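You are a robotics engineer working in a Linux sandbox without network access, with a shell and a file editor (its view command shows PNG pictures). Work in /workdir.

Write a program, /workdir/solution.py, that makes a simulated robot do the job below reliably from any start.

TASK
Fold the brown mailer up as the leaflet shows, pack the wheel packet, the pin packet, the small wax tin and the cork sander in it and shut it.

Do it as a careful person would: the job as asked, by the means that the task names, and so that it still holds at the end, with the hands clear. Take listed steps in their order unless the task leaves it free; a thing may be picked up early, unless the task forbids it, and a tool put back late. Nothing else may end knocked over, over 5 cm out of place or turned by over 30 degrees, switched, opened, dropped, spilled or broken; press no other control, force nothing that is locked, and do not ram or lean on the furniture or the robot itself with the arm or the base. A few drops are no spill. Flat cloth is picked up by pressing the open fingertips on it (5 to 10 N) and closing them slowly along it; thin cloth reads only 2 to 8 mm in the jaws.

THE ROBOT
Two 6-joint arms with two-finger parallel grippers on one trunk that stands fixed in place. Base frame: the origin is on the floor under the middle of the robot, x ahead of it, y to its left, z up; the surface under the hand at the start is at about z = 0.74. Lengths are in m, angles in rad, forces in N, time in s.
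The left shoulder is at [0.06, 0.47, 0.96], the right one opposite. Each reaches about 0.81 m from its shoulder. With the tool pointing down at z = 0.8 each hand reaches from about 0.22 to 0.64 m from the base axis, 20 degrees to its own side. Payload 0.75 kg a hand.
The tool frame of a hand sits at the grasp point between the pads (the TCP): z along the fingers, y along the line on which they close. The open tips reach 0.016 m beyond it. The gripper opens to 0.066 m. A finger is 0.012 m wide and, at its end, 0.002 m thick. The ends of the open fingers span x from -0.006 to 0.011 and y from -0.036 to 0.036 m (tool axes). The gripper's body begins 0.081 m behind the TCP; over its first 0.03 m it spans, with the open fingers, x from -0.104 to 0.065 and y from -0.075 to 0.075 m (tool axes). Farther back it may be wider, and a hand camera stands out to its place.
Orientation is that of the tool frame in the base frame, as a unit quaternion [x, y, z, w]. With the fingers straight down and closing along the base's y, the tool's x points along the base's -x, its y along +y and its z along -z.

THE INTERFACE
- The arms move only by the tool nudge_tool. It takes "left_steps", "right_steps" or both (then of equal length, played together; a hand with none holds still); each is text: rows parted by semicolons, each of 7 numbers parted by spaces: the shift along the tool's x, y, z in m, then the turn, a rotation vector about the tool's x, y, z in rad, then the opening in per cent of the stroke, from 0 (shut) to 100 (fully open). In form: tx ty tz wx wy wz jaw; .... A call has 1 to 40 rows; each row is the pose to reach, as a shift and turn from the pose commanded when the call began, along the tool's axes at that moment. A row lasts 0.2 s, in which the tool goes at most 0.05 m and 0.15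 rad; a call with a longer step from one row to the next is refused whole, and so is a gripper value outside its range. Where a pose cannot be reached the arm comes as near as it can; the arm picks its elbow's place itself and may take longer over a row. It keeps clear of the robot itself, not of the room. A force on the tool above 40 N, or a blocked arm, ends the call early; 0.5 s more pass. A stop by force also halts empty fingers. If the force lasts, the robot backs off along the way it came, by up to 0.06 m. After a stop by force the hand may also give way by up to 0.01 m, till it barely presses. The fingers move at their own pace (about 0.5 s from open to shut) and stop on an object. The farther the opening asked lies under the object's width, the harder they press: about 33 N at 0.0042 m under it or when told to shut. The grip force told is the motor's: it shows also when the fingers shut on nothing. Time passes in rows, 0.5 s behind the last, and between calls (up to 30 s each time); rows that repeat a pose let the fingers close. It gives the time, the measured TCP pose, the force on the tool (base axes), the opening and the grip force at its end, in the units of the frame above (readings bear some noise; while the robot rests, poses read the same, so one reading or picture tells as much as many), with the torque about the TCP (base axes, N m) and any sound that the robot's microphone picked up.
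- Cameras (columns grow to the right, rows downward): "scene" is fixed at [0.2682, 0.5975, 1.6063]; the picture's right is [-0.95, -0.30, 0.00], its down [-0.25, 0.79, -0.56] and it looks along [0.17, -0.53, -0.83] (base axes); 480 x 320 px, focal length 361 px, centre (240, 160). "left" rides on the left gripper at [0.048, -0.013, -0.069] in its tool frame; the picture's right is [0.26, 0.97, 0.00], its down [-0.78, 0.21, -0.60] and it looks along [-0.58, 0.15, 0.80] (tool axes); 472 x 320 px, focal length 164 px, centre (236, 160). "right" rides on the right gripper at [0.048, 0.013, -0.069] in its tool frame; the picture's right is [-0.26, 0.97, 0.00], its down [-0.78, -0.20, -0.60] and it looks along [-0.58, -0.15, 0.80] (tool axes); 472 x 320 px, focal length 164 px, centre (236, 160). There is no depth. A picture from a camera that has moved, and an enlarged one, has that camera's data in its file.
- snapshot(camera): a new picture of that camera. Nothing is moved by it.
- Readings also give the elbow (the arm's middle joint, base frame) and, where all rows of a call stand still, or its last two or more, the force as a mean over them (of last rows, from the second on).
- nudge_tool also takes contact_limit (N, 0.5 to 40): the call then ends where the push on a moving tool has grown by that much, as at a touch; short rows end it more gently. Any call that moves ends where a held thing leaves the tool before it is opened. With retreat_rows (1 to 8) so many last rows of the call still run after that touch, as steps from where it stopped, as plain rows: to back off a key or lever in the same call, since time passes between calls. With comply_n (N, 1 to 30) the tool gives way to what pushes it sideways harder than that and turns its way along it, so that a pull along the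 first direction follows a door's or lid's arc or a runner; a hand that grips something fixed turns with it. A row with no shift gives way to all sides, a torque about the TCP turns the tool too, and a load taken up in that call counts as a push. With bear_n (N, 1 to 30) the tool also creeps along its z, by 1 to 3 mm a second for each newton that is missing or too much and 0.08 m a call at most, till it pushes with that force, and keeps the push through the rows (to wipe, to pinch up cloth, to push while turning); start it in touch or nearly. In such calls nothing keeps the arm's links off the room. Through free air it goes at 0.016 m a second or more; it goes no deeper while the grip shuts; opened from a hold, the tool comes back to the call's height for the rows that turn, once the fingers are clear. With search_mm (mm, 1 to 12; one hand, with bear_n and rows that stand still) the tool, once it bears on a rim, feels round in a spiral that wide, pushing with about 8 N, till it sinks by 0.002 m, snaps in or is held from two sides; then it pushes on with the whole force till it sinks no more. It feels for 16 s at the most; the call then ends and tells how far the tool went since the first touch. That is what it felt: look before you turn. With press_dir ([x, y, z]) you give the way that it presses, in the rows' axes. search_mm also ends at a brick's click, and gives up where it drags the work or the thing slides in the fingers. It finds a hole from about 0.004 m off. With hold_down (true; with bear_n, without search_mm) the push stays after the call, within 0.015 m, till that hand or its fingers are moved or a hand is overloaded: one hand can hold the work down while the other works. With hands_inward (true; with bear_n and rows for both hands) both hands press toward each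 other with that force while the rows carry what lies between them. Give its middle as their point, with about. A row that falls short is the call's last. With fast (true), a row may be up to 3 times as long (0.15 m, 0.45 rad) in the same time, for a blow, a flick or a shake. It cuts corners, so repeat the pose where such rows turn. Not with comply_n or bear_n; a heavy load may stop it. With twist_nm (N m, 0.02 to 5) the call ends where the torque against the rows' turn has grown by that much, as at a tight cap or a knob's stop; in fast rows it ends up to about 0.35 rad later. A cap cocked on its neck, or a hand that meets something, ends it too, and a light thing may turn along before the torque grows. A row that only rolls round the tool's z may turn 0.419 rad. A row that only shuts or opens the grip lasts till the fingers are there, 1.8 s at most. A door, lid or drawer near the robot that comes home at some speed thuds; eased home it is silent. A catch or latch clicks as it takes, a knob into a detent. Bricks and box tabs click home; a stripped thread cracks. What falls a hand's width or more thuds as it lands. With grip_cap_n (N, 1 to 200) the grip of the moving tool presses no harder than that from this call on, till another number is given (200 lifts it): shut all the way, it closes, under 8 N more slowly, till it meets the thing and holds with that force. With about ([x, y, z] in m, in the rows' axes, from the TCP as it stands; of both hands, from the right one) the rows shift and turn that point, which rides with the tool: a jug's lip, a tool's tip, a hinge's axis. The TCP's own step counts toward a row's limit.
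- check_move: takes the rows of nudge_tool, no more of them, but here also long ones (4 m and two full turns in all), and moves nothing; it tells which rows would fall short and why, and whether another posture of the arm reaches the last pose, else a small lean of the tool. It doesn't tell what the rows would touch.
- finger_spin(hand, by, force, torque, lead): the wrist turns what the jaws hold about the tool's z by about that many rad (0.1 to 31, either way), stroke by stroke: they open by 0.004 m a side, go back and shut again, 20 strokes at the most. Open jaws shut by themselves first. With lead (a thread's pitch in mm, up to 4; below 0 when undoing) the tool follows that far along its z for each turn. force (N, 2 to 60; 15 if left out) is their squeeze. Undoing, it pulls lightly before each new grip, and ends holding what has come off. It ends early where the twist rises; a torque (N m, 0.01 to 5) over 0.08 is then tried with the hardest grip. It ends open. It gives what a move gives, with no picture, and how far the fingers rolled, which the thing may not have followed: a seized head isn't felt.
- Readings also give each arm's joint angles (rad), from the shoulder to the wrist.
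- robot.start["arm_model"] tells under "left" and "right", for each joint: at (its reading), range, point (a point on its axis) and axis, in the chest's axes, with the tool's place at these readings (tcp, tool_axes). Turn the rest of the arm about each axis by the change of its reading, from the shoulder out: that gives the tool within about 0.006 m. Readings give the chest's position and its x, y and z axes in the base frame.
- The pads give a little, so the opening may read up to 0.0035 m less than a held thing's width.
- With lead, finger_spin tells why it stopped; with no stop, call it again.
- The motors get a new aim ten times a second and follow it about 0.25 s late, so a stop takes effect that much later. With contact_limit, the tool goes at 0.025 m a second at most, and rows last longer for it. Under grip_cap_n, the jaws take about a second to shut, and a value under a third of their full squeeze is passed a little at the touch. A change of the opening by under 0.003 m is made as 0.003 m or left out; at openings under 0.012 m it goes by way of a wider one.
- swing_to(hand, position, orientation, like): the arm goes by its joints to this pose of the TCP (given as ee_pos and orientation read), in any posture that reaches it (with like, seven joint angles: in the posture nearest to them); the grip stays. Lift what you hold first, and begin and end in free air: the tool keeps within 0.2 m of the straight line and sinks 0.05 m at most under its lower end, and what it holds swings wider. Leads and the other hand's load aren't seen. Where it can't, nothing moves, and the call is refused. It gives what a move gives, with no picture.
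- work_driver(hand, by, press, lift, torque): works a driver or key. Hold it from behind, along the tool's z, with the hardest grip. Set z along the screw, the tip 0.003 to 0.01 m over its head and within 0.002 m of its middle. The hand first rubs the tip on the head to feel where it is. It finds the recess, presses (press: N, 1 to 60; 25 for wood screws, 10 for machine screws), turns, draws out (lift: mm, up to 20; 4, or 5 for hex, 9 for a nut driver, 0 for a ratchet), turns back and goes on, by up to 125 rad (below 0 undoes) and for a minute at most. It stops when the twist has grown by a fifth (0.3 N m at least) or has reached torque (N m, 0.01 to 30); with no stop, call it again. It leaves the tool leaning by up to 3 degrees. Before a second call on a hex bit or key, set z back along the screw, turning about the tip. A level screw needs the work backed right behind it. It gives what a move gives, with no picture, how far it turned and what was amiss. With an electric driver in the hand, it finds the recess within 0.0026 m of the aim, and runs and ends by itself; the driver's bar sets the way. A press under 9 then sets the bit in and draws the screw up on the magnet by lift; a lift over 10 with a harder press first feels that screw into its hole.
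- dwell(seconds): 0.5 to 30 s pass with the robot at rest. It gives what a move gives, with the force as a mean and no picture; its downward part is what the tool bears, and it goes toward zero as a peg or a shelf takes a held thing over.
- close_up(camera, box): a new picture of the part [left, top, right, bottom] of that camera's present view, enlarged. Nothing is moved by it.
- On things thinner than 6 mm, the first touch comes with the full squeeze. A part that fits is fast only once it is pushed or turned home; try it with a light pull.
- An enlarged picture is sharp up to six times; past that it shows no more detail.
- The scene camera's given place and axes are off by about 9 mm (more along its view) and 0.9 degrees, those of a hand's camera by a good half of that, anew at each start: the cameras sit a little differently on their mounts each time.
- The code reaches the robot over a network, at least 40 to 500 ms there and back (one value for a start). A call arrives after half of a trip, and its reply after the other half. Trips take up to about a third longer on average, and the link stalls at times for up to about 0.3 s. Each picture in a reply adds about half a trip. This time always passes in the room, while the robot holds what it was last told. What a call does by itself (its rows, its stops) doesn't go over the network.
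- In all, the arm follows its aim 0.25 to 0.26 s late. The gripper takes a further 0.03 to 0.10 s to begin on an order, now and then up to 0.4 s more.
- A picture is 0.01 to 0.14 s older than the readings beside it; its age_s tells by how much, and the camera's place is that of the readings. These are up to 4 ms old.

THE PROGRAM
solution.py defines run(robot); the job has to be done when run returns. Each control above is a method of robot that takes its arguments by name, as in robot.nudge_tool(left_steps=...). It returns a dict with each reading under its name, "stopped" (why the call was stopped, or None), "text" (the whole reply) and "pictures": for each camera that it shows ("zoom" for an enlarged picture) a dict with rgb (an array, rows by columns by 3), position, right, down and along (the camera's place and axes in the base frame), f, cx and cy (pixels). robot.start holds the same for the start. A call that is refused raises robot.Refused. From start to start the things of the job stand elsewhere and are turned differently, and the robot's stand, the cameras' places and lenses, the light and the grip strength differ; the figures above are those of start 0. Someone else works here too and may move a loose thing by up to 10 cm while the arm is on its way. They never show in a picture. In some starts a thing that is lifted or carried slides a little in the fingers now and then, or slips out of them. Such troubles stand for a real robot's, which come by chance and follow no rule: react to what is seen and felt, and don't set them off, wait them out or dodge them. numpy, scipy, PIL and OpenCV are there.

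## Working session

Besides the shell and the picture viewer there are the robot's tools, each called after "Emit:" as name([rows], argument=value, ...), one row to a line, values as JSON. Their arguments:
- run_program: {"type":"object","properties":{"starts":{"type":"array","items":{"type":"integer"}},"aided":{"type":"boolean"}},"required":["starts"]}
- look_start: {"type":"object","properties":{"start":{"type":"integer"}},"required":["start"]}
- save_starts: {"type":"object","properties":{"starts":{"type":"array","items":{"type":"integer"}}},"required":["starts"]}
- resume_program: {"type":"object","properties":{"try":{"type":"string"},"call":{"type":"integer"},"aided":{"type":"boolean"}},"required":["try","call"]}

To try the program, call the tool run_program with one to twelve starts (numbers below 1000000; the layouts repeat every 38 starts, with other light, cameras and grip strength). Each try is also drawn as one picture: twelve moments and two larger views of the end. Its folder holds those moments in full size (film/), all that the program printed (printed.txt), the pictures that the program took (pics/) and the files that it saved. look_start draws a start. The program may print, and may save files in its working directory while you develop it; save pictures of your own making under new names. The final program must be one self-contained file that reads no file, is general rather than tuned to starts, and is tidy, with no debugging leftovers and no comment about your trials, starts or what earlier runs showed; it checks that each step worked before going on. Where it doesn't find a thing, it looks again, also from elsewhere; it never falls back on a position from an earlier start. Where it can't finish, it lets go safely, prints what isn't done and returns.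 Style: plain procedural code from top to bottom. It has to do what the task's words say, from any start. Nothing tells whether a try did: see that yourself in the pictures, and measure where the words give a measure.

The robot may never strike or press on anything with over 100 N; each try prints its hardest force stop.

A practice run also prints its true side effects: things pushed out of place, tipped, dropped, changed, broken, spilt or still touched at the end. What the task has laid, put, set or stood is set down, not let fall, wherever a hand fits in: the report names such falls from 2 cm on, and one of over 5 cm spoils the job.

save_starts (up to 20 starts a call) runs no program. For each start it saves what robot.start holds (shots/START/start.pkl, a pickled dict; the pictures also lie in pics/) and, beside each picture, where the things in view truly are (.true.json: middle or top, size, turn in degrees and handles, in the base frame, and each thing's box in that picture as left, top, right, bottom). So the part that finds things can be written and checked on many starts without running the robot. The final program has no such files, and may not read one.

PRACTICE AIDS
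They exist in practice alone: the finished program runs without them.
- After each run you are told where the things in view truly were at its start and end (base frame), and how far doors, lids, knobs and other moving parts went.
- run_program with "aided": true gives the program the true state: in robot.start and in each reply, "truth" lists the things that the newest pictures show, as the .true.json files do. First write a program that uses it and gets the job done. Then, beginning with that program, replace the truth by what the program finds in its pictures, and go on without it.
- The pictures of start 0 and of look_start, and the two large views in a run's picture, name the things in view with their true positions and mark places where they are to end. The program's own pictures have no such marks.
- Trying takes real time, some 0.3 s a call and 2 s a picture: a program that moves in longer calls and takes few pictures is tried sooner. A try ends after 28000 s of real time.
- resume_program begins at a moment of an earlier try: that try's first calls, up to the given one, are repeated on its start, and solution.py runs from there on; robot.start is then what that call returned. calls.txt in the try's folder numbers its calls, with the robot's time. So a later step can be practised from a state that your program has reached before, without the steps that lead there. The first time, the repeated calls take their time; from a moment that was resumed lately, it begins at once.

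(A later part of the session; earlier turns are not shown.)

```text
truly, at the start (base frame, m): brown mailer middle [0.351, 0.218, 0.741], turned -76.0 degrees; wheel packet middle [0.423, -0.056, 0.765], turned -6.0 degrees; brown mailer inside top [0.355, 0.219, 0.743], turned -76.0 degrees; pin packet middle [0.421, -0.128, 0.765], turned 7.0 degrees; small wax tin middle [0.329, -0.056, 0.765], turned -90.0 degrees; cork sander middle [0.329, -0.128, 0.765], turned -12.0 degrees; goods board middle [0.375, -0.09, 0.748], turned -90.0 degrees; brown mailer right inner wall middle [0.397, 0.037, 0.741], turned to 0.0 degrees (shut 90.0, open 0.0); brown mailer right wall top middle [0.389, 0.068, 0.741], turned to 0.0 degrees (shut 90.0, open 0.0); brown mailer right front ear middle [0.297, 0.086, 0.741], turned to -0.0 degrees (shut 90.0, open 0.0); brown mailer right outer wall middle [0.381, 0.099, 0.741], turned to -0.0 degrees (shut 90.0, open 0.0); brown mailer front wall middle [0.268, 0.197, 0.741], turned to 0.0 degrees (shut 90.0, open 0.0); brown mailer back wall middle [0.434, 0.239, 0.741], turned to -0.0 degrees (shut 90.0, open 0.0); brown mailer left outer wall middle [0.321, 0.337, 0.741], turned to -0.0 degrees (shut 90.0, open 0.0); brown mailer left front ear middle [0.241, 0.308, 0.741], turned to -0.0 degrees (shut 90.0, open 0.0); brown mailer left back ear middle [0.404, 0.35, 0.741], turned to 0.0 degrees (shut 90.0, open 0.0)
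truly, at the end (base frame, m): brown mailer middle [0.548, 0.339, 0.742], turned 74.0 degrees; wheel packet middle [0.423, -0.056, 0.765], turned -6.0 degrees; pin packet middle [0.421, -0.128, 0.765], turned 7.0 degrees; small wax tin middle [0.329, -0.056, 0.765], turned -90.0 degrees; cork sander middle [0.329, -0.128, 0.765], turned -12.0 degrees; brown mailer right lid wing middle [0.567, 0.441, 0.831], turned to 0.3 degrees (shut 90.0, open 0.0); goods board middle [0.375, -0.09, 0.748], turned -90.0 degrees; brown mailer right back ear middle [0.543, 0.439, 0.769], turned to 80.5 degrees (shut 90.0, open 0.0); brown mailer lid middle [0.538, 0.342, 0.831], turned to 54.0 degrees (shut 90.0, open 0.0); brown mailer back wall middle [0.494, 0.355, 0.771], turned to 91.1 degrees (shut 90.0, open 0.0); brown mailer right inner wall middle [0.599, 0.518, 0.749], turned to -0.1 degrees (shut 90.0, open 0.0); brown mailer tuck flap middle [0.583, 0.33, 0.888], turned to -50.6 degrees (shut 90.0, open 0.0); brown mailer right wall top middle [0.59, 0.488, 0.742], turned to 11.5 degrees (shut 90.0, open 0.0); brown mailer right outer wall middle [0.581, 0.457, 0.742], turned to 0.1 degrees (shut 90.0, open 0.0); brown mailer right front ear middle [0.635, 0.434, 0.769], turned to -0.4 degrees (shut 90.0, open 0.0); brown mailer left lid wing middle [0.506, 0.247, 0.84], turned to -30.7 degrees (shut 90.0, open 0.0)
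truly, parts that move: brown mailer right inner wall turns from 90 (shut) to 0 (open) degrees: 0 at the start, -0.1 to 11.4 on the way, -0.1 at the end; brown mailer right wall top turns from 90 (shut) to 0 (open) degrees: 0 at the start, -0.5 to 27.8 on the way, 11.5 at the end; brown mailer right front ear turns from 90 (shut) to 0 (open) degrees: -0 at the start, -54.7 to 0.4 on the way, -0.4 at the end; brown mailer right outer wall turns from 90 (shut) to 0 (open) degrees: -0 at the start, -3.4 to 2.7 on the way, 0.1 at the end; brown mailer front wall turns from 90 (shut) to 0 (open) degrees: 0 at the start, 0 to 155.4 on the way, 87.9 at the end; brown mailer back wall turns from 90 (shut) to 0 (open) degrees: -0 at the start, -0.3 to 153.8 on the way, 91.1 at the end; brown mailer left outer wall turns from 90 (shut) to 0 (open) degrees: -0 at the start, -0.2 to 90.4 on the way, 89.5 at the end; brown mailer left front ear turns from 90 (shut) to 0 (open) degrees: -0 at the start, -54.7 to 147.9 on the way, 89.5 at the end
Trouble: the mailer was not found again
Trouble: the fingers missed the card
Trouble: the fingers missed the card
Trouble: the left arm cannot reach [0.601 0.456 0.868]
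Trouble: the left arm cannot reach [0.618 0.444 0.868]
Not done: raise the right outer wall; roll the right inner wall over; make room beside the mailer; pack the small wax tin; pack the pin packet; pack the wheel packet; pack the cork sander; bring the mailer back; fold the right wing; turn the mailer back; fold the left wing; fold the flap; shut the lid

start 1016: the program ran to its end; ended at 2336 s after 1120 calls; force stops 0; side effects: none; picture: runs/087_start1016/film.png
truly, at the start (base frame, m): brown mailer middle [0.343, 0.082, 0.741], turned -127.0 degrees; wheel packet middle [0.423, -0.213, 0.765], turned -54.0 degrees; brown mailer inside top [0.346, 0.079, 0.743], turned -127.0 degrees; pin packet middle [0.368, -0.26, 0.765], turned -41.0 degrees; small wax tin middle [0.36, -0.143, 0.765], turned -138.0 degrees; cork sander middle [0.307, -0.191, 0.765], turned -60.0 degrees; brown mailer front wall middle [0.275, 0.133, 0.741], turned to 0.0 degrees (shut 90.0, open 0.0); brown mailer right front ear middle [0.207, 0.04, 0.741], turned to -0.0 degrees (shut 90.0, open 0.0); brown mailer right outer wall middle [0.27, -0.017, 0.741], turned to -0.0 degrees (shut 90.0, open 0.0); goods board middle [0.366, -0.2, 0.748], turned -138.0 degrees; brown mailer right wall top middle [0.251, -0.043, 0.741], turned to 0.0 degrees (shut 90.0, open 0.0); brown mailer back wall middle [0.412, 0.031, 0.741], turned to -0.0 degrees (shut 90.0, open 0.0); brown mailer right back ear middle [0.342, -0.061, 0.741], turned to 0.0 degrees (shut 90.0, open 0.0); brown mailer right inner wall middle [0.232, -0.068, 0.741], turned to 0.0 degrees (shut 90.0, open 0.0); brown mailer left front ear middle [0.344, 0.224, 0.741], turned to -0.0 degrees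 (shut 90.0, open 0.0); brown mailer left outer wall middle [0.416, 0.18, 0.741], turned to -0.0 degrees (shut 90.0, open 0.0)
truly, at the end (base frame, m): goods board middle [0.366, -0.2, 0.748], turned -138.0 degrees; brown mailer left wall top middle [0.405, 0.315, 0.799], turned to 92.0 degrees (shut 90.0, open 0.0); brown mailer left outer wall middle [0.405, 0.318, 0.771], turned to 89.5 degrees (shut 90.0, open 0.0); brown mailer left inner wall middle [0.406, 0.311, 0.771], turned to 87.3 degrees (shut 90.0, open 0.0); brown mailer left lid wing middle [0.407, 0.307, 0.776], turned to 89.7 degrees (shut 90.0, open 0.0); brown mailer lid middle [0.413, 0.225, 0.797], turned to 91.5 degrees (shut 90.0, open 0.0); brown mailer front wall middle [0.356, 0.22, 0.77], turned to 89.3 degrees (shut 90.0, open 0.0); brown mailer back wall middle [0.469, 0.229, 0.771], turned to 90.9 degrees (shut 90.0, open 0.0)
truly, parts that move: brown mailer front wall turns from 90 (shut) to 0 (open) degrees: 0 at the start, 0 to 154.8 on the way, 89.3 at the end; brown mailer right front ear turns from 90 (shut) to 0 (open) degrees: -0 at the start, -26.4 to 123.3 on the way, 89.5 at the end; brown mailer right outer wall turns from 90 (shut) to 0 (open) degrees: -0 at the start, -3.5 to 90.4 on the way, 89.6 at the end; brown mailer right wall top turns from 90 (shut) to 0 (open) degrees: 0 at the start, -0.5 to 99.3 on the way, 94.3 at the end; brown mailer back wall turns from 90 (shut) to 0 (open) degrees: -0 at the start, -0.3 to 154.4 on the way, 90.9 at the end; brown mailer right back ear turns from 90 (shut) to 0 (open) degrees: 0 at the start, -24.4 to 154.2 on the way, 89.5 at the end; brown mailer right inner wall turns from 90 (shut) to 0 (open) degrees: 0 at the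 start, 0 to 111 on the way, 85 at the end; brown mailer left front ear turns from 90 (shut) to 0 (open) degrees: -0 at the start, -55.2 to 148 on the way, 89.5 at the end
The mailer is folded, packed and shut.

start 1017: the program ran to its end; ended at 2106 s after 1184 calls; force stops 0; side effects: none; picture: runs/087_start1017/film.png
truly, at the start (base frame, m): brown mailer middle [0.399, 0.175, 0.741], turned -62.0 degrees; wheel packet middle [0.333, -0.196, 0.765], turned -180.0 degrees; brown mailer inside top [0.403, 0.177, 0.743], turned -62.0 degrees; pin packet middle [0.327, -0.124, 0.765], turned -167.0 degrees; small wax tin middle [0.426, -0.186, 0.765], turned 96.0 degrees; cork sander middle [0.418, -0.114, 0.765], turned 174.0 degrees; brown mailer front wall middle [0.324, 0.135, 0.741], turned to 0.0 degrees (shut 90.0, open 0.0); brown mailer right front ear middle [0.379, 0.034, 0.741], turned to -0.0 degrees (shut 90.0, open 0.0); brown mailer right outer wall middle [0.457, 0.067, 0.741], turned to -0.0 degrees (shut 90.0, open 0.0); brown mailer right wall top middle [0.472, 0.039, 0.741], turned to 0.0 degrees (shut 90.0, open 0.0); brown mailer left front ear middle [0.271, 0.237, 0.741], turned to -0.0 degrees (shut 90.0, open 0.0); brown mailer right inner wall middle [0.487, 0.011, 0.741], turned to 0.0 degrees (shut 90.0, open 0.0); brown mailer back wall middle [0.475, 0.216, 0.741], turned to -0.0 degrees (shut 90.0, open 0.0); brown mailer left outer wall middle [0.341, 0.283, 0.741], turned to -0.0 degrees (shut 90.0, open 0.0); goods board middle [0.377, -0.157, 0.748], turned 96.0 degrees; brown mailer right back ear middle [0.528, 0.114, 0.741], turned to 0.0 degrees (shut 90.0, open 0.0)
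truly, at the end (base frame, m): goods board middle [0.377, -0.157, 0.748], turned 96.0 degrees; brown mailer left wall top middle [0.4, 0.316, 0.799], turned to 93.2 degrees (shut 90.0, open 0.0); brown mailer left outer wall middle [0.4, 0.319, 0.771], turned to 89.5 degrees (shut 90.0, open 0.0); brown mailer left lid wing middle [0.402, 0.308, 0.776], turned to 90.0 degrees (shut 90.0, open 0.0); brown mailer lid middle [0.409, 0.226, 0.797], turned to 91.5 degrees (shut 90.0, open 0.0); brown mailer front wall middle [0.352, 0.221, 0.77], turned to 89.3 degrees (shut 90.0, open 0.0); brown mailer back wall middle [0.464, 0.231, 0.771], turned to 90.9 degrees (shut 90.0, open 0.0)
truly, parts that move: brown mailer front wall turns from 90 (shut) to 0 (open) degrees: 0 at the start, -0.1 to 156 on the way, 89.3 at the end; brown mailer right front ear turns from 90 (shut) to 0 (open) degrees: -0 at the start, -56.6 to 121.9 on the way, 89.5 at the end; brown mailer right outer wall turns from 90 (shut) to 0 (open) degrees: -0 at the start, -2.8 to 90.4 on the way, 89.5 at the end; brown mailer right wall top turns from 90 (shut) to 0 (open) degrees: 0 at the start, -0.5 to 99.3 on the way, 94.4 at the end; brown mailer left front ear turns from 90 (shut) to 0 (open) degrees: -0 at the start, -56.4 to 150 on the way, 89.5 at the end; brown mailer right inner wall turns from 90 (shut) to 0 (open) degrees: 0 at the start, -0.1 to 105.8 on the way, 84.9 at the end; brown mailer back wall turns from 90 (shut) to 0 (open) degrees: -0 at the start, -0 to 154.2 on the way, 90.9 at the end; brown mailer left outer wall turns from 90 (shut) to 0 (open) degrees: -0 at the start, -0.2 to 90.4 on the way, 89.5 at the end
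The mailer is folded, packed and shut.

start 1018: the program ran to its end; ended at 2111 s after 1160 calls; force stops 0; side effects: none; picture: runs/087_start1018/film.png
truly, at the start (base frame, m): brown mailer middle [0.387, 0.138, 0.741], turned -68.0 degrees; wheel packet middle [0.365, -0.191, 0.765], turned 88.0 degrees; brown mailer inside top [0.39, 0.139, 0.743], turned -68.0 degrees; pin packet middle [0.437, -0.188, 0.765], turned 101.0 degrees; small wax tin middle [0.371, -0.285, 0.765], turned 4.0 degrees; cork sander middle [0.443, -0.28, 0.765], turned 82.0 degrees; goods board middle [0.402, -0.237, 0.748], turned 4.0 degrees; brown mailer front wall middle [0.308, 0.105, 0.741], turned to 0.0 degrees (shut 90.0, open 0.0); brown mailer right front ear middle [0.352, -0.001, 0.741], turned to -0.0 degrees (shut 90.0, open 0.0); brown mailer right outer wall middle [0.433, 0.024, 0.741], turned to -0.0 degrees (shut 90.0, open 0.0); brown mailer right wall top middle [0.446, -0.006, 0.741], turned to 0.0 degrees (shut 90.0, open 0.0); brown mailer left front ear middle [0.265, 0.212, 0.741], turned to -0.0 degrees (shut 90.0, open 0.0); brown mailer back wall middle [0.466, 0.17, 0.741], turned to -0.0 degrees (shut 90.0, open 0.0); brown mailer right inner wall middle [0.458, -0.035, 0.741], turned to 0.0 degrees (shut 90.0, open 0.0); brown mailer left outer wall middle [0.34, 0.251, 0.741], turned to -0.0 degrees (shut 90.0, open 0.0); brown mailer right back ear middle [0.508, 0.063, 0.741], turned to 0.0 degrees (shut 90.0, open 0.0)
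truly, at the end (base frame, m): goods board middle [0.402, -0.237, 0.748], turned 4.0 degrees; brown mailer left wall top middle [0.393, 0.317, 0.799], turned to 93.2 degrees (shut 90.0, open 0.0); brown mailer left outer wall middle [0.392, 0.32, 0.771], turned to 89.5 degrees (shut 90.0, open 0.0); brown mailer left inner wall middle [0.393, 0.313, 0.771], turned to 86.1 degrees (shut 90.0, open 0.0); brown mailer lid middle [0.402, 0.227, 0.797], turned to 91.4 degrees (shut 90.0, open 0.0); brown mailer front wall middle [0.345, 0.221, 0.77], turned to 89.3 degrees (shut 90.0, open 0.0); brown mailer tuck flap middle [0.348, 0.222, 0.769], turned to 88.1 degrees (shut 90.0, open 0.0); brown mailer back wall middle [0.458, 0.233, 0.771], turned to 91.0 degrees (shut 90.0, open 0.0)
truly, parts that move: brown mailer front wall turns from 90 (shut) to 0 (open) degrees: 0 at the start, 0 to 156 on the way, 89.3 at the end; brown mailer right front ear turns from 90 (shut) to 0 (open) degrees: -0 at the start, -56.8 to 117.5 on the way, 89.5 at the end; brown mailer right outer wall turns from 90 (shut) to 0 (open) degrees: -0 at the start, -3 to 90.4 on the way, 89.6 at the end; brown mailer right wall top turns from 90 (shut) to 0 (open) degrees: 0 at the start, -0.4 to 98.4 on the way, 94.7 at the end; brown mailer left front ear turns from 90 (shut) to 0 (open) degrees: -0 at the start, -56.4 to 149.8 on the way, 89.5 at the end; brown mailer back wall turns from 90 (shut) to 0 (open) degrees: -0 at the start, -0.4 to 154 on the way, 91 at the end; brown mailer right inner wall turns from 90 (shut) to 0 (open) degrees: 0 at the start, 0 to 110.2 on the way, 84.6 at the end; brown mailer left outer wall turns from 90 (shut) to 0 (open) degrees: -0 at the start, -0.2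 to 90.4 on the way, 89.5 at the end
Trouble: the right hand felt nothing where the mailer should be
The mailer is folded, packed and shut.

start 1019: the program ran to its end; ended at 2469 s after 1144 calls; force stops 0; side effects: none; picture: runs/087_start1019/film.png
truly, at the start (base frame, m): brown mailer middle [0.353, 0.286, 0.741], turned -70.0 degrees; wheel packet middle [0.478, -0.06, 0.765], turned -18.0 degrees; brown mailer inside top [0.357, 0.288, 0.743], turned -70.0 degrees; pin packet middle [0.461, -0.13, 0.765], turned -5.0 degrees; small wax tin middle [0.386, -0.04, 0.765], turned -102.0 degrees; cork sander middle [0.371, -0.11, 0.765], turned -24.0 degrees; brown mailer back wall middle [0.433, 0.316, 0.741], turned to -0.0 degrees (shut 90.0, open 0.0); brown mailer lid middle [0.512, 0.344, 0.741], turned to -0.0 degrees (shut 90.0, open 0.0); brown mailer right lid wing middle [0.548, 0.247, 0.741], turned to 0.0 degrees (shut 90.0, open 0.0); goods board middle [0.424, -0.083, 0.748], turned -102.0 degrees; brown mailer left lid wing middle [0.478, 0.442, 0.741], turned to 0.0 degrees (shut 90.0, open 0.0); brown mailer right back ear middle [0.471, 0.207, 0.741], turned to 0.0 degrees (shut 90.0, open 0.0); brown mailer left back ear middle [0.393, 0.423, 0.741], turned to 0.0 degrees (shut 90.0, open 0.0); brown mailer tuck flap middle [0.588, 0.371, 0.741], turned to -0.0 degrees (shut 90.0, open 0.0); brown mailer right outer wall middle [0.395, 0.171, 0.741], turned to -0.0 degrees (shut 90.0, open 0.0); brown mailer left outer wall middle [0.311, 0.402, 0.741], turned to -0.0 degrees (shut 90.0, open 0.0)
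truly, at the end (base frame, m): brown mailer left wall top middle [0.42, 0.309, 0.799], turned to 92.4 degrees (shut 90.0, open 0.0); goods board middle [0.424, -0.083, 0.748], turned -102.0 degrees; brown mailer left outer wall middle [0.42, 0.312, 0.771], turned to 89.5 degrees (shut 90.0, open 0.0); brown mailer left inner wall middle [0.42, 0.305, 0.771], turned to 86.9 degrees (shut 90.0, open 0.0); brown mailer left lid wing middle [0.421, 0.301, 0.776], turned to 90.7 degrees (shut 90.0, open 0.0); brown mailer lid middle [0.428, 0.219, 0.797], turned to 91.4 degrees (shut 90.0, open 0.0); brown mailer front wall middle [0.371, 0.215, 0.77], turned to 89.3 degrees (shut 90.0, open 0.0); brown mailer back wall middle [0.483, 0.224, 0.771], turned to 91.0 degrees (shut 90.0, open 0.0)
truly, parts that move: brown mailer back wall turns from 90 (shut) to 0 (open) degrees: -0 at the start, -0.4 to 153.3 on the way, 91 at the end; brown mailer lid turns from 90 (shut) to 0 (open) degrees: -0 at the start, -10.8 to 91.5 on the way, 91.4 at the end; brown mailer right lid wing turns from 90 (shut) to 0 (open) degrees: 0 at the start, 0 to 154.3 on the way, 89.9 at the end; brown mailer left lid wing turns from 90 (shut) to 0 (open) degrees: 0 at the start, 0 to 157.3 on the way, 90.7 at the end; brown mailer right back ear turns from 90 (shut) to 0 (open) degrees: 0 at the start, -22 to 158.3 on the way, 89.5 at the end; brown mailer left back ear turns from 90 (shut) to 0 (open) degrees: 0 at the start, -53.1 to 146 on the way, 89.5 at the end; brown mailer tuck flap turns from 90 (shut) to 0 (open) degrees: -0 at the start, -1.5 to 116.7 on the way, 88.1 at the end; brown mailer right outer wall turns from 90 (shut) to 0 (open) degrees: -0 at the start, -2.9 to 90.4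 on the way, 89.5 at the end
The mailer is folded, packed and shut.

start 1020: the program ran to its end; ended at 2196 s after 1149 calls; force stops 0; side effects: none; picture: runs/087_start1020/film.png
truly, at the start (base frame, m): brown mailer middle [0.328, 0.226, 0.741], turned -106.0 degrees; wheel packet middle [0.373, -0.21, 0.765], turned -119.0 degrees; brown mailer inside top [0.332, 0.225, 0.743], turned -106.0 degrees; pin packet middle [0.307, -0.18, 0.765], turned -106.0 degrees; small wax tin middle [0.409, -0.123, 0.765], turned 157.0 degrees; cork sander middle [0.343, -0.095, 0.765], turned -125.0 degrees; brown mailer back wall middle [0.41, 0.202, 0.741], turned to -0.0 degrees (shut 90.0, open 0.0); goods board middle [0.36, -0.152, 0.748], turned 157.0 degrees; brown mailer right back ear middle [0.376, 0.092, 0.741], turned to 0.0 degrees (shut 90.0, open 0.0); brown mailer right outer wall middle [0.293, 0.109, 0.741], turned to -0.0 degrees (shut 90.0, open 0.0); brown mailer lid middle [0.49, 0.178, 0.741], turned to -0.0 degrees (shut 90.0, open 0.0); brown mailer front wall middle [0.246, 0.251, 0.741], turned to 0.0 degrees (shut 90.0, open 0.0); brown mailer left back ear middle [0.441, 0.313, 0.741], turned to 0.0 degrees (shut 90.0, open 0.0); brown mailer left outer wall middle [0.363, 0.344, 0.741], turned to -0.0 degrees (shut 90.0, open 0.0); brown mailer right wall top middle [0.284, 0.078, 0.741], turned to 0.0 degrees (shut 90.0, open 0.0); brown mailer right lid wing middle [0.462, 0.079, 0.741], turned to 0.0 degrees (shut 90.0, open 0.0)
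truly, at the end (base frame, m): goods board middle [0.36, -0.152, 0.748], turned 157.0 degrees; brown mailer left wall top middle [0.402, 0.316, 0.799], turned to 92.6 degrees (shut 90.0, open 0.0); brown mailer left outer wall middle [0.402, 0.32, 0.771], turned to 89.5 degrees (shut 90.0, open 0.0); brown mailer left lid wing middle [0.403, 0.309, 0.776], turned to 89.3 degrees (shut 90.0, open 0.0); brown mailer lid middle [0.412, 0.227, 0.797], turned to 91.5 degrees (shut 90.0, open 0.0); brown mailer front wall middle [0.355, 0.221, 0.77], turned to 89.3 degrees (shut 90.0, open 0.0); brown mailer back wall middle [0.467, 0.232, 0.771], turned to 91.0 degrees (shut 90.0, open 0.0)
truly, parts that move: brown mailer back wall turns from 90 (shut) to 0 (open) degrees: -0 at the start, -0.4 to 154.1 on the way, 91 at the end; brown mailer right back ear turns from 90 (shut) to 0 (open) degrees: 0 at the start, -22.6 to 160.6 on the way, 89.5 at the end; brown mailer right outer wall turns from 90 (shut) to 0 (open) degrees: -0 at the start, -3.6 to 90.4 on the way, 89.5 at the end; brown mailer lid turns from 90 (shut) to 0 (open) degrees: -0 at the start, -10.1 to 91.5 on the way, 91.5 at the end; brown mailer front wall turns from 90 (shut) to 0 (open) degrees: 0 at the start, -0.9 to 156.6 on the way, 89.3 at the end; brown mailer left back ear turns from 90 (shut) to 0 (open) degrees: 0 at the start, -53.2 to 145.5 on the way, 89.5 at the end; brown mailer left outer wall turns from 90 (shut) to 0 (open) degrees: -0 at the start, -0 to 90.4 on the way, 89.5 at the end; brown mailer right wall top turns from 90 (shut) to 0 (open) degrees: 0 at the start, -0.5 to 99.3 on the way, 94.1 at the end
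The mailer is folded, packed and shut.

start 1021: the program ran to its end; ended at 2226 s after 1154 calls; force stops 0; side effects: none; picture: runs/087_start1021/film.png
truly, at the start (base frame, m): brown mailer middle [0.457, 0.193, 0.741], turned -58.0 degrees; wheel packet middle [0.468, -0.158, 0.765], turned 66.0 degrees; brown mailer inside top [0.461, 0.195, 0.743], turned -58.0 degrees; pin packet middle [0.536, -0.182, 0.765], turned 79.0 degrees; small wax tin middle [0.439, -0.247, 0.765], turned -18.0 degrees; cork sander middle [0.507, -0.27, 0.765], turned 60.0 degrees; brown mailer front wall middle [0.385, 0.148, 0.741], turned to 0.0 degrees (shut 90.0, open 0.0); brown mailer left front ear middle [0.325, 0.246, 0.741], turned to -0.0 degrees (shut 90.0, open 0.0); brown mailer right front ear middle [0.446, 0.051, 0.741], turned to -0.0 degrees (shut 90.0, open 0.0); brown mailer left outer wall middle [0.393, 0.297, 0.741], turned to -0.0 degrees (shut 90.0, open 0.0); brown mailer right outer wall middle [0.521, 0.088, 0.741], turned to -0.0 degrees (shut 90.0, open 0.0); brown mailer left wall top middle [0.376, 0.325, 0.741], turned to 0.0 degrees (shut 90.0, open 0.0); goods board middle [0.485, -0.214, 0.748], turned -18.0 degrees; brown mailer right wall top middle [0.538, 0.061, 0.741], turned to 0.0 degrees (shut 90.0, open 0.0); brown mailer left inner wall middle [0.359, 0.352, 0.741], turned to 0.0 degrees (shut 90.0, open 0.0); brown mailer back wall middle [0.53, 0.237, 0.741], turned to -0.0 degrees (shut 90.0, open 0.0)
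truly, at the end (base frame, m): goods board middle [0.485, -0.214, 0.748], turned -18.0 degrees; brown mailer left wall top middle [0.401, 0.323, 0.799], turned to 92.5 degrees (shut 90.0, open 0.0); brown mailer left outer wall middle [0.4, 0.327, 0.771], turned to 89.5 degrees (shut 90.0, open 0.0); brown mailer left lid wing middle [0.402, 0.315, 0.776], turned to 90.7 degrees (shut 90.0, open 0.0); brown mailer lid middle [0.411, 0.234, 0.797], turned to 91.5 degrees (shut 90.0, open 0.0); brown mailer front wall middle [0.354, 0.227, 0.77], turned to 89.3 degrees (shut 90.0, open 0.0); brown mailer back wall middle [0.466, 0.24, 0.771], turned to 90.9 degrees (shut 90.0, open 0.0)
truly, parts that move: brown mailer front wall turns from 90 (shut) to 0 (open) degrees: 0 at the start, -0.1 to 155.6 on the way, 89.3 at the end; brown mailer left front ear turns from 90 (shut) to 0 (open) degrees: -0 at the start, -56.1 to 148.8 on the way, 89.5 at the end; brown mailer right front ear turns from 90 (shut) to 0 (open) degrees: -0 at the start, -27.1 to 121 on the way, 89.5 at the end; brown mailer left outer wall turns from 90 (shut) to 0 (open) degrees: -0 at the start, -0.7 to 90.4 on the way, 89.5 at the end; brown mailer right outer wall turns from 90 (shut) to 0 (open) degrees: -0 at the start, -3.4 to 90.4 on the way, 89.5 at the end; brown mailer left wall top turns from 90 (shut) to 0 (open) degrees: 0 at the start, -0.2 to 95 on the way, 92.5 at the end; brown mailer right wall top turns from 90 (shut) to 0 (open) degrees: 0 at the start, -0.6 to 98.5 on the way, 94 at the end; brown mailer left inner wall turns from 90 (shut) to 0 (open) degrees: 0 at the start, 0 to 112.5 on the way, 86.8 at the end
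The mailer is folded, packed and shut.

start 1022: the program ran to its end; ended at 2052 s after 1109 calls; force stops 0; side effects: none; picture: runs/087_start1022/film.png
truly, at the start (base frame, m): brown mailer middle [0.288, 0.22, 0.741], turned -97.0 degrees; wheel packet middle [0.381, -0.136, 0.765], turned -165.0 degrees; brown mailer inside top [0.292, 0.219, 0.743], turned -97.0 degrees; pin packet middle [0.357, -0.068, 0.765], turned -152.0 degrees; small wax tin middle [0.469, -0.102, 0.765], turned 111.0 degrees; cork sander middle [0.443, -0.035, 0.765], turned -171.0 degrees; brown mailer back wall middle [0.373, 0.209, 0.741], turned to -0.0 degrees (shut 90.0, open 0.0); brown mailer right back ear middle [0.358, 0.095, 0.741], turned to 0.0 degrees (shut 90.0, open 0.0); brown mailer lid middle [0.457, 0.199, 0.741], turned to -0.0 degrees (shut 90.0, open 0.0); brown mailer right lid wing middle [0.445, 0.096, 0.741], turned to 0.0 degrees (shut 90.0, open 0.0); brown mailer right outer wall middle [0.273, 0.098, 0.741], turned to -0.0 degrees (shut 90.0, open 0.0); brown mailer right wall top middle [0.269, 0.066, 0.741], turned to 0.0 degrees (shut 90.0, open 0.0); brown mailer left back ear middle [0.386, 0.323, 0.741], turned to 0.0 degrees (shut 90.0, open 0.0); brown mailer tuck flap middle [0.536, 0.189, 0.741], turned to -0.0 degrees (shut 90.0, open 0.0); brown mailer left lid wing middle [0.47, 0.301, 0.741], turned to 0.0 degrees (shut 90.0, open 0.0); brown mailer right inner wall middle [0.266, 0.034, 0.741], turned to 0.0 degrees (shut 90.0, open 0.0)
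truly, at the end (base frame, m): brown mailer left wall top middle [0.4, 0.321, 0.799], turned to 93.1 degrees (shut 90.0, open 0.0); goods board middle [0.413, -0.087, 0.748], turned 111.0 degrees; brown mailer left outer wall middle [0.4, 0.325, 0.771], turned to 89.5 degrees (shut 90.0, open 0.0); brown mailer left lid wing middle [0.401, 0.313, 0.776], turned to 90.2 degrees (shut 90.0, open 0.0); brown mailer lid middle [0.407, 0.232, 0.797], turned to 91.4 degrees (shut 90.0, open 0.0); brown mailer front wall middle [0.349, 0.228, 0.77], turned to 89.3 degrees (shut 90.0, open 0.0); brown mailer back wall middle [0.462, 0.235, 0.771], turned to 91.0 degrees (shut 90.0, open 0.0)
truly, parts that move: brown mailer back wall turns from 90 (shut) to 0 (open) degrees: -0 at the start, -0 to 154.5 on the way, 91 at the end; brown mailer right back ear turns from 90 (shut) to 0 (open) degrees: 0 at the start, -23.6 to 155.7 on the way, 89.5 at the end; brown mailer lid turns from 90 (shut) to 0 (open) degrees: -0 at the start, -10.8 to 91.5 on the way, 91.4 at the end; brown mailer right lid wing turns from 90 (shut) to 0 (open) degrees: 0 at the start, 0 to 158 on the way, 90.2 at the end; brown mailer right outer wall turns from 90 (shut) to 0 (open) degrees: -0 at the start, -3.6 to 90.4 on the way, 89.5 at the end; brown mailer right wall top turns from 90 (shut) to 0 (open) degrees: 0 at the start, -0.5 to 99.2 on the way, 93.7 at the end; brown mailer left back ear turns from 90 (shut) to 0 (open) degrees: 0 at the start, -53.7 to 147.4 on the way, 89.5 at the end; brown mailer tuck flap turns from 90 (shut) to 0 (open) degrees: -0 at the start, -1.5 to 120.3 on the way, 88.1 at the end
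The mailer is folded, packed and shut.

start 1023: the program ran to its end; ended at 2166 s after 1198 calls; force stops 0; side effects: none; picture: runs/087_start1023/film.png
truly, at the start (base frame, m): brown mailer middle [0.402, 0.257, 0.741], turned -61.0 degrees; wheel packet middle [0.442, -0.12, 0.765], turned -116.0 degrees; brown mailer inside top [0.405, 0.259, 0.743], turned -61.0 degrees; pin packet middle [0.375, -0.093, 0.765], turned -103.0 degrees; small wax tin middle [0.474, -0.032, 0.765], turned 160.0 degrees; cork sander middle [0.407, -0.007, 0.765], turned -122.0 degrees; goods board middle [0.426, -0.063, 0.748], turned 160.0 degrees; brown mailer front wall middle [0.328, 0.215, 0.741], turned to 0.0 degrees (shut 90.0, open 0.0); brown mailer left outer wall middle [0.342, 0.363, 0.741], turned to -0.0 degrees (shut 90.0, open 0.0); brown mailer left front ear middle [0.272, 0.315, 0.741], turned to -0.0 degrees (shut 90.0, open 0.0); brown mailer back wall middle [0.477, 0.299, 0.741], turned to -0.0 degrees (shut 90.0, open 0.0); brown mailer left wall top middle [0.326, 0.392, 0.741], turned to 0.0 degrees (shut 90.0, open 0.0); brown mailer right front ear middle [0.385, 0.115, 0.741], turned to -0.0 degrees (shut 90.0, open 0.0); brown mailer left back ear middle [0.419, 0.398, 0.741], turned to 0.0 degrees (shut 90.0, open 0.0); brown mailer right outer wall middle [0.462, 0.15, 0.741], turned to -0.0 degrees (shut 90.0, open 0.0); brown mailer left inner wall middle [0.31, 0.419, 0.741], turned to 0.0 degrees (shut 90.0, open 0.0)
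truly, at the end (base frame, m): brown mailer left wall top middle [0.412, 0.312, 0.799], turned to 92.9 degrees (shut 90.0, open 0.0); brown mailer left outer wall middle [0.412, 0.316, 0.771], turned to 89.5 degrees (shut 90.0, open 0.0); brown mailer left inner wall middle [0.412, 0.309, 0.771], turned to 86.4 degrees (shut 90.0, open 0.0); goods board middle [0.426, -0.063, 0.748], turned 160.0 degrees; brown mailer lid middle [0.418, 0.222, 0.797], turned to 91.5 degrees (shut 90.0, open 0.0); brown mailer front wall middle [0.36, 0.219, 0.77], turned to 89.3 degrees (shut 90.0, open 0.0); brown mailer tuck flap middle [0.363, 0.219, 0.769], turned to 88.1 degrees (shut 90.0, open 0.0); brown mailer back wall middle [0.473, 0.225, 0.771], turned to 91.0 degrees (shut 90.0, open 0.0)
truly, parts that move: brown mailer front wall turns from 90 (shut) to 0 (open) degrees: 0 at the start, 0 to 155.7 on the way, 89.3 at the end; brown mailer left outer wall turns from 90 (shut) to 0 (open) degrees: -0 at the start, -0.3 to 90.5 on the way, 89.5 at the end; brown mailer left front ear turns from 90 (shut) to 0 (open) degrees: -0 at the start, -56.1 to 147.2 on the way, 89.5 at the end; brown mailer back wall turns from 90 (shut) to 0 (open) degrees: -0 at the start, -0.4 to 154.1 on the way, 91 at the end; brown mailer left wall top turns from 90 (shut) to 0 (open) degrees: 0 at the start, -0.2 to 98.4 on the way, 92.9 at the end; brown mailer right front ear turns from 90 (shut) to 0 (open) degrees: -0 at the start, -55.8 to 120.9 on the way, 89.5 at the end; brown mailer left back ear turns from 90 (shut) to 0 (open) degrees: 0 at the start, -55.6 to 148.5 on the way, 89.5 at the end; brown mailer right outer wall turns from 90 (shut) to 0 (open) degrees: -0 at the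 start, -2.7 to 90.4 on the way, 89.5 at the end
The mailer is folded, packed and shut.
```

```bash
cd /workdir; md5sum solution.py; cat runs/087_start1015/printed.txt | cut -c1-150; ls runs/087_start1015/pics/*.png | sed 's/.*\///' | sort -n | awk -F_ '$1>380' | tr '\n' ' '; awk 'NR>425 && NR<520' runs/087_start1015/calls.txt | awk '{printf "%s:%s:%s ", $1, $2, substr($4,1,3)}'
```

```text
802f483e7cb9c519cff395351f3cb79c  solution.py
Trouble: the mailer was not found again
Trouble: the fingers missed the card
Trouble: the fingers missed the card
Trouble: the left arm cannot reach [0.601 0.456 0.868]
Trouble: the left arm cannot reach [0.618 0.444 0.868]
Not done: raise the right outer wall; roll the right inner wall over; make room beside the mailer; pack the small wax tin; pack the pin packet; pack t
384_left.png 390_left.png 393_left.png 409_left.png 412_left.png 426_left.png 430_left.png 464_left.png 467_left.png 485_left.png 488_left.png 494_left.png 497_left.png 511_left.png 514_left.png 526_left.png 529_left.png 548_left.png 551_left.png 554_left.png 560_left.png 563_left.png 579_left.png 582_left.png 585_left.png 588_left.png 603_left.png 607_left.png 610_left.png 613_left.png 628_left.png 631_left.png 634_left.png 638_left.png 641_left.png 644_left.png 651_left.png 654_left.png 657_left.png 660_left.png 664_left.png 667_left.png 670_left.png 673_left.png 689_left.png 693_left.png 696_left.png 699_left.png 702_left.png 716_left.png 719_left.png 722_left.png 726_left.png 729_left.png 745_left.png 748_left.png 751_left.png 754_left.png 770_left.png 773_left.png 776_left.png 779_left.png 782_left.png 426:811.0:nud 427:811.8:nud 428:812.6:nud 429:813.6:nud 430:815.6:nud 431:816.6:nud 432:818.6:nud 433:820.0:nud 434:820.8:swi 435:823.5:nud 436:824.6:dwe 437:824.6:sna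 438:828.2:nud 439:829.2:dwe 440:829.3:sna 441:830.8:swi 442:832.2:nud 443:836.0:nud 444:839.5:nud 445:840.5:dwe 446:840.6:sna 447:844.2:nud 448:845.3:dwe 449:845.4:sna 450:849.0:nud 451:850.2:nud 452:851.4:nud 453:852.6:nud 454:853.6:nud 455:854.4:nud 456:861.4:nud 457:868.4:nud 458:869.4:nud 459:871.0:nud 460:874.8:nud 461:875.9:dwe 462:876.0:sna 463:878.9:nud 464:880.0:dwe 465:880.1:sna 466:883.2:nud 467:888.8:nud 468:890.2:nud 469:891.1:nud 470:892.0:nud 471:892.8:nud 472:893.9:nud 473:895.9:nud 474:898.6:nud 475:899.7:dwe 476:899.8:sna 477:902.8:nud 478:903.9:dwe 479:904.0:sna 480:907.2:nud 481:908.4:nud 482:910.2:nud 483:911.8:nud 484:912.6:nud 485:921.2:nud 486:925.7:nud 487:927.3:nud 488:934.1:nud 489:935.5:nud 490:936.3:nud 491:937.1:nud 492:945.8:nud 493:950.6:nud 494:952.2:nud 495:955.2:nud 496:956.3:dwe 497:956.4:sna 498:959.2:nud 499:960.3:dwe 500:960.3:sna 501:965.3:nud 502:966.4:dwe 503:966.5:sna 504:969.8:swi 505:971.1:nud 506:977.0:nud 507:979.6:nud 508:980.7:dwe 509:980.8:sna 510:983.8:nud 511:984.9:dwe 512:985.0:sna 513:989.2:nud 514:990.4:nud 515:991.6:nud 516:992.8:nud 517:993.8:nud 518:994.6:nud 519:999.2:nud 
```

View /workdir/runs/087_start1015/film.png

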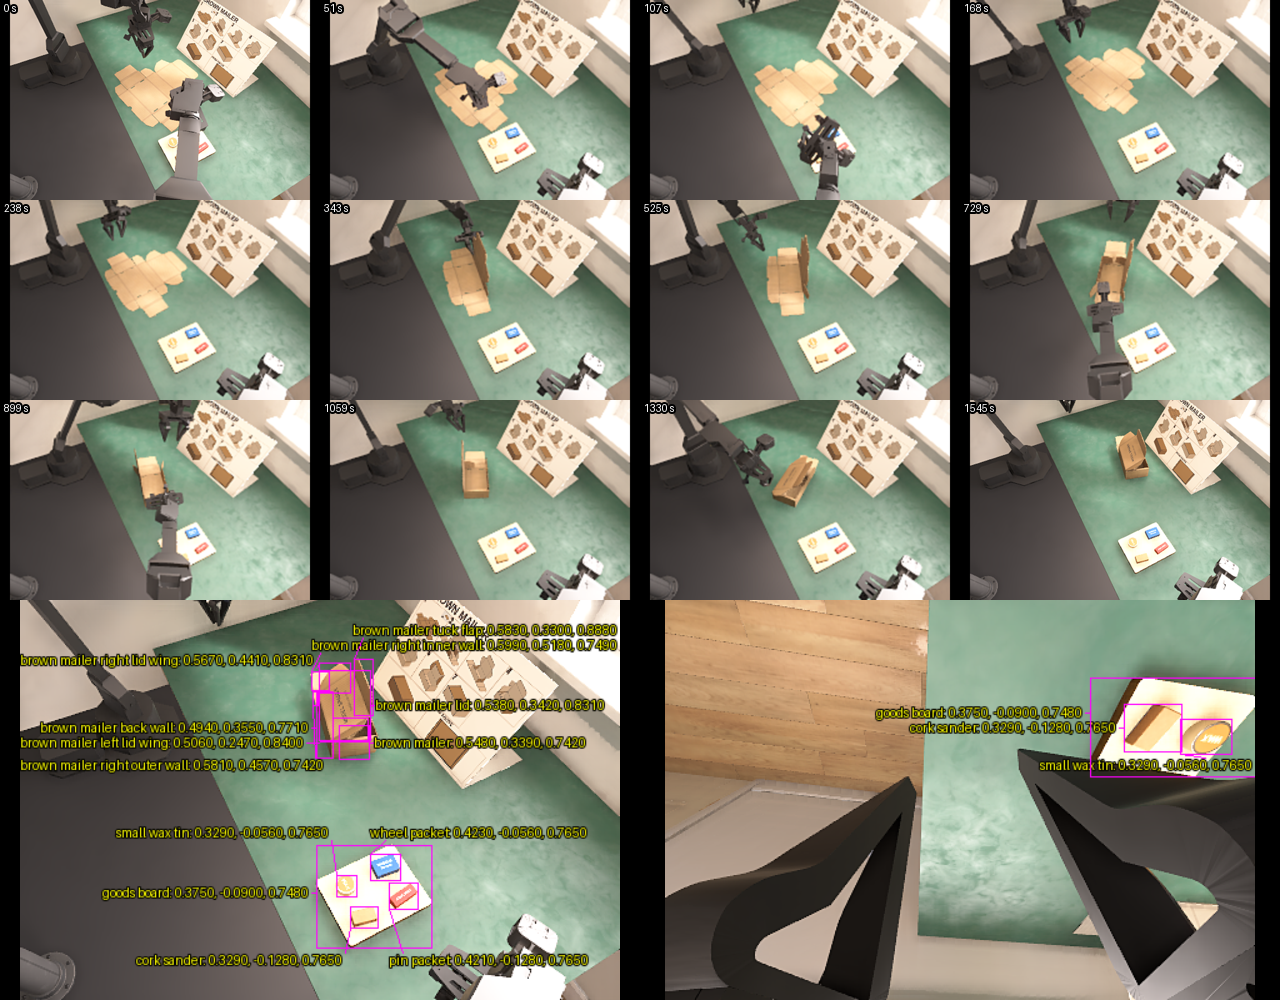

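```bash
cd /workdir && md5sum solution.py && wc -l solution.py src/*.py && ls runs/087_start1015 && ls runs/087_start1015/pics | wc -l
```

```text
802f483e7cb9c519cff395351f3cb79c  solution.py
  1725 solution.py
   212 src/arm.py
    95 src/dbg.py
    73 src/goods.py
    61 src/head.py
    56 src/kin.py
   145 src/lid.py
    69 src/main.py
    14 src/mk.py
   107 src/mock.py
    70 src/model.py
   178 src/pack.py
   233 src/roam.py
   213 src/sight.py
   415 src/work.py
  3666 total
calls.txt
film
film.png
pics
printed.txt
solution.py
212
```

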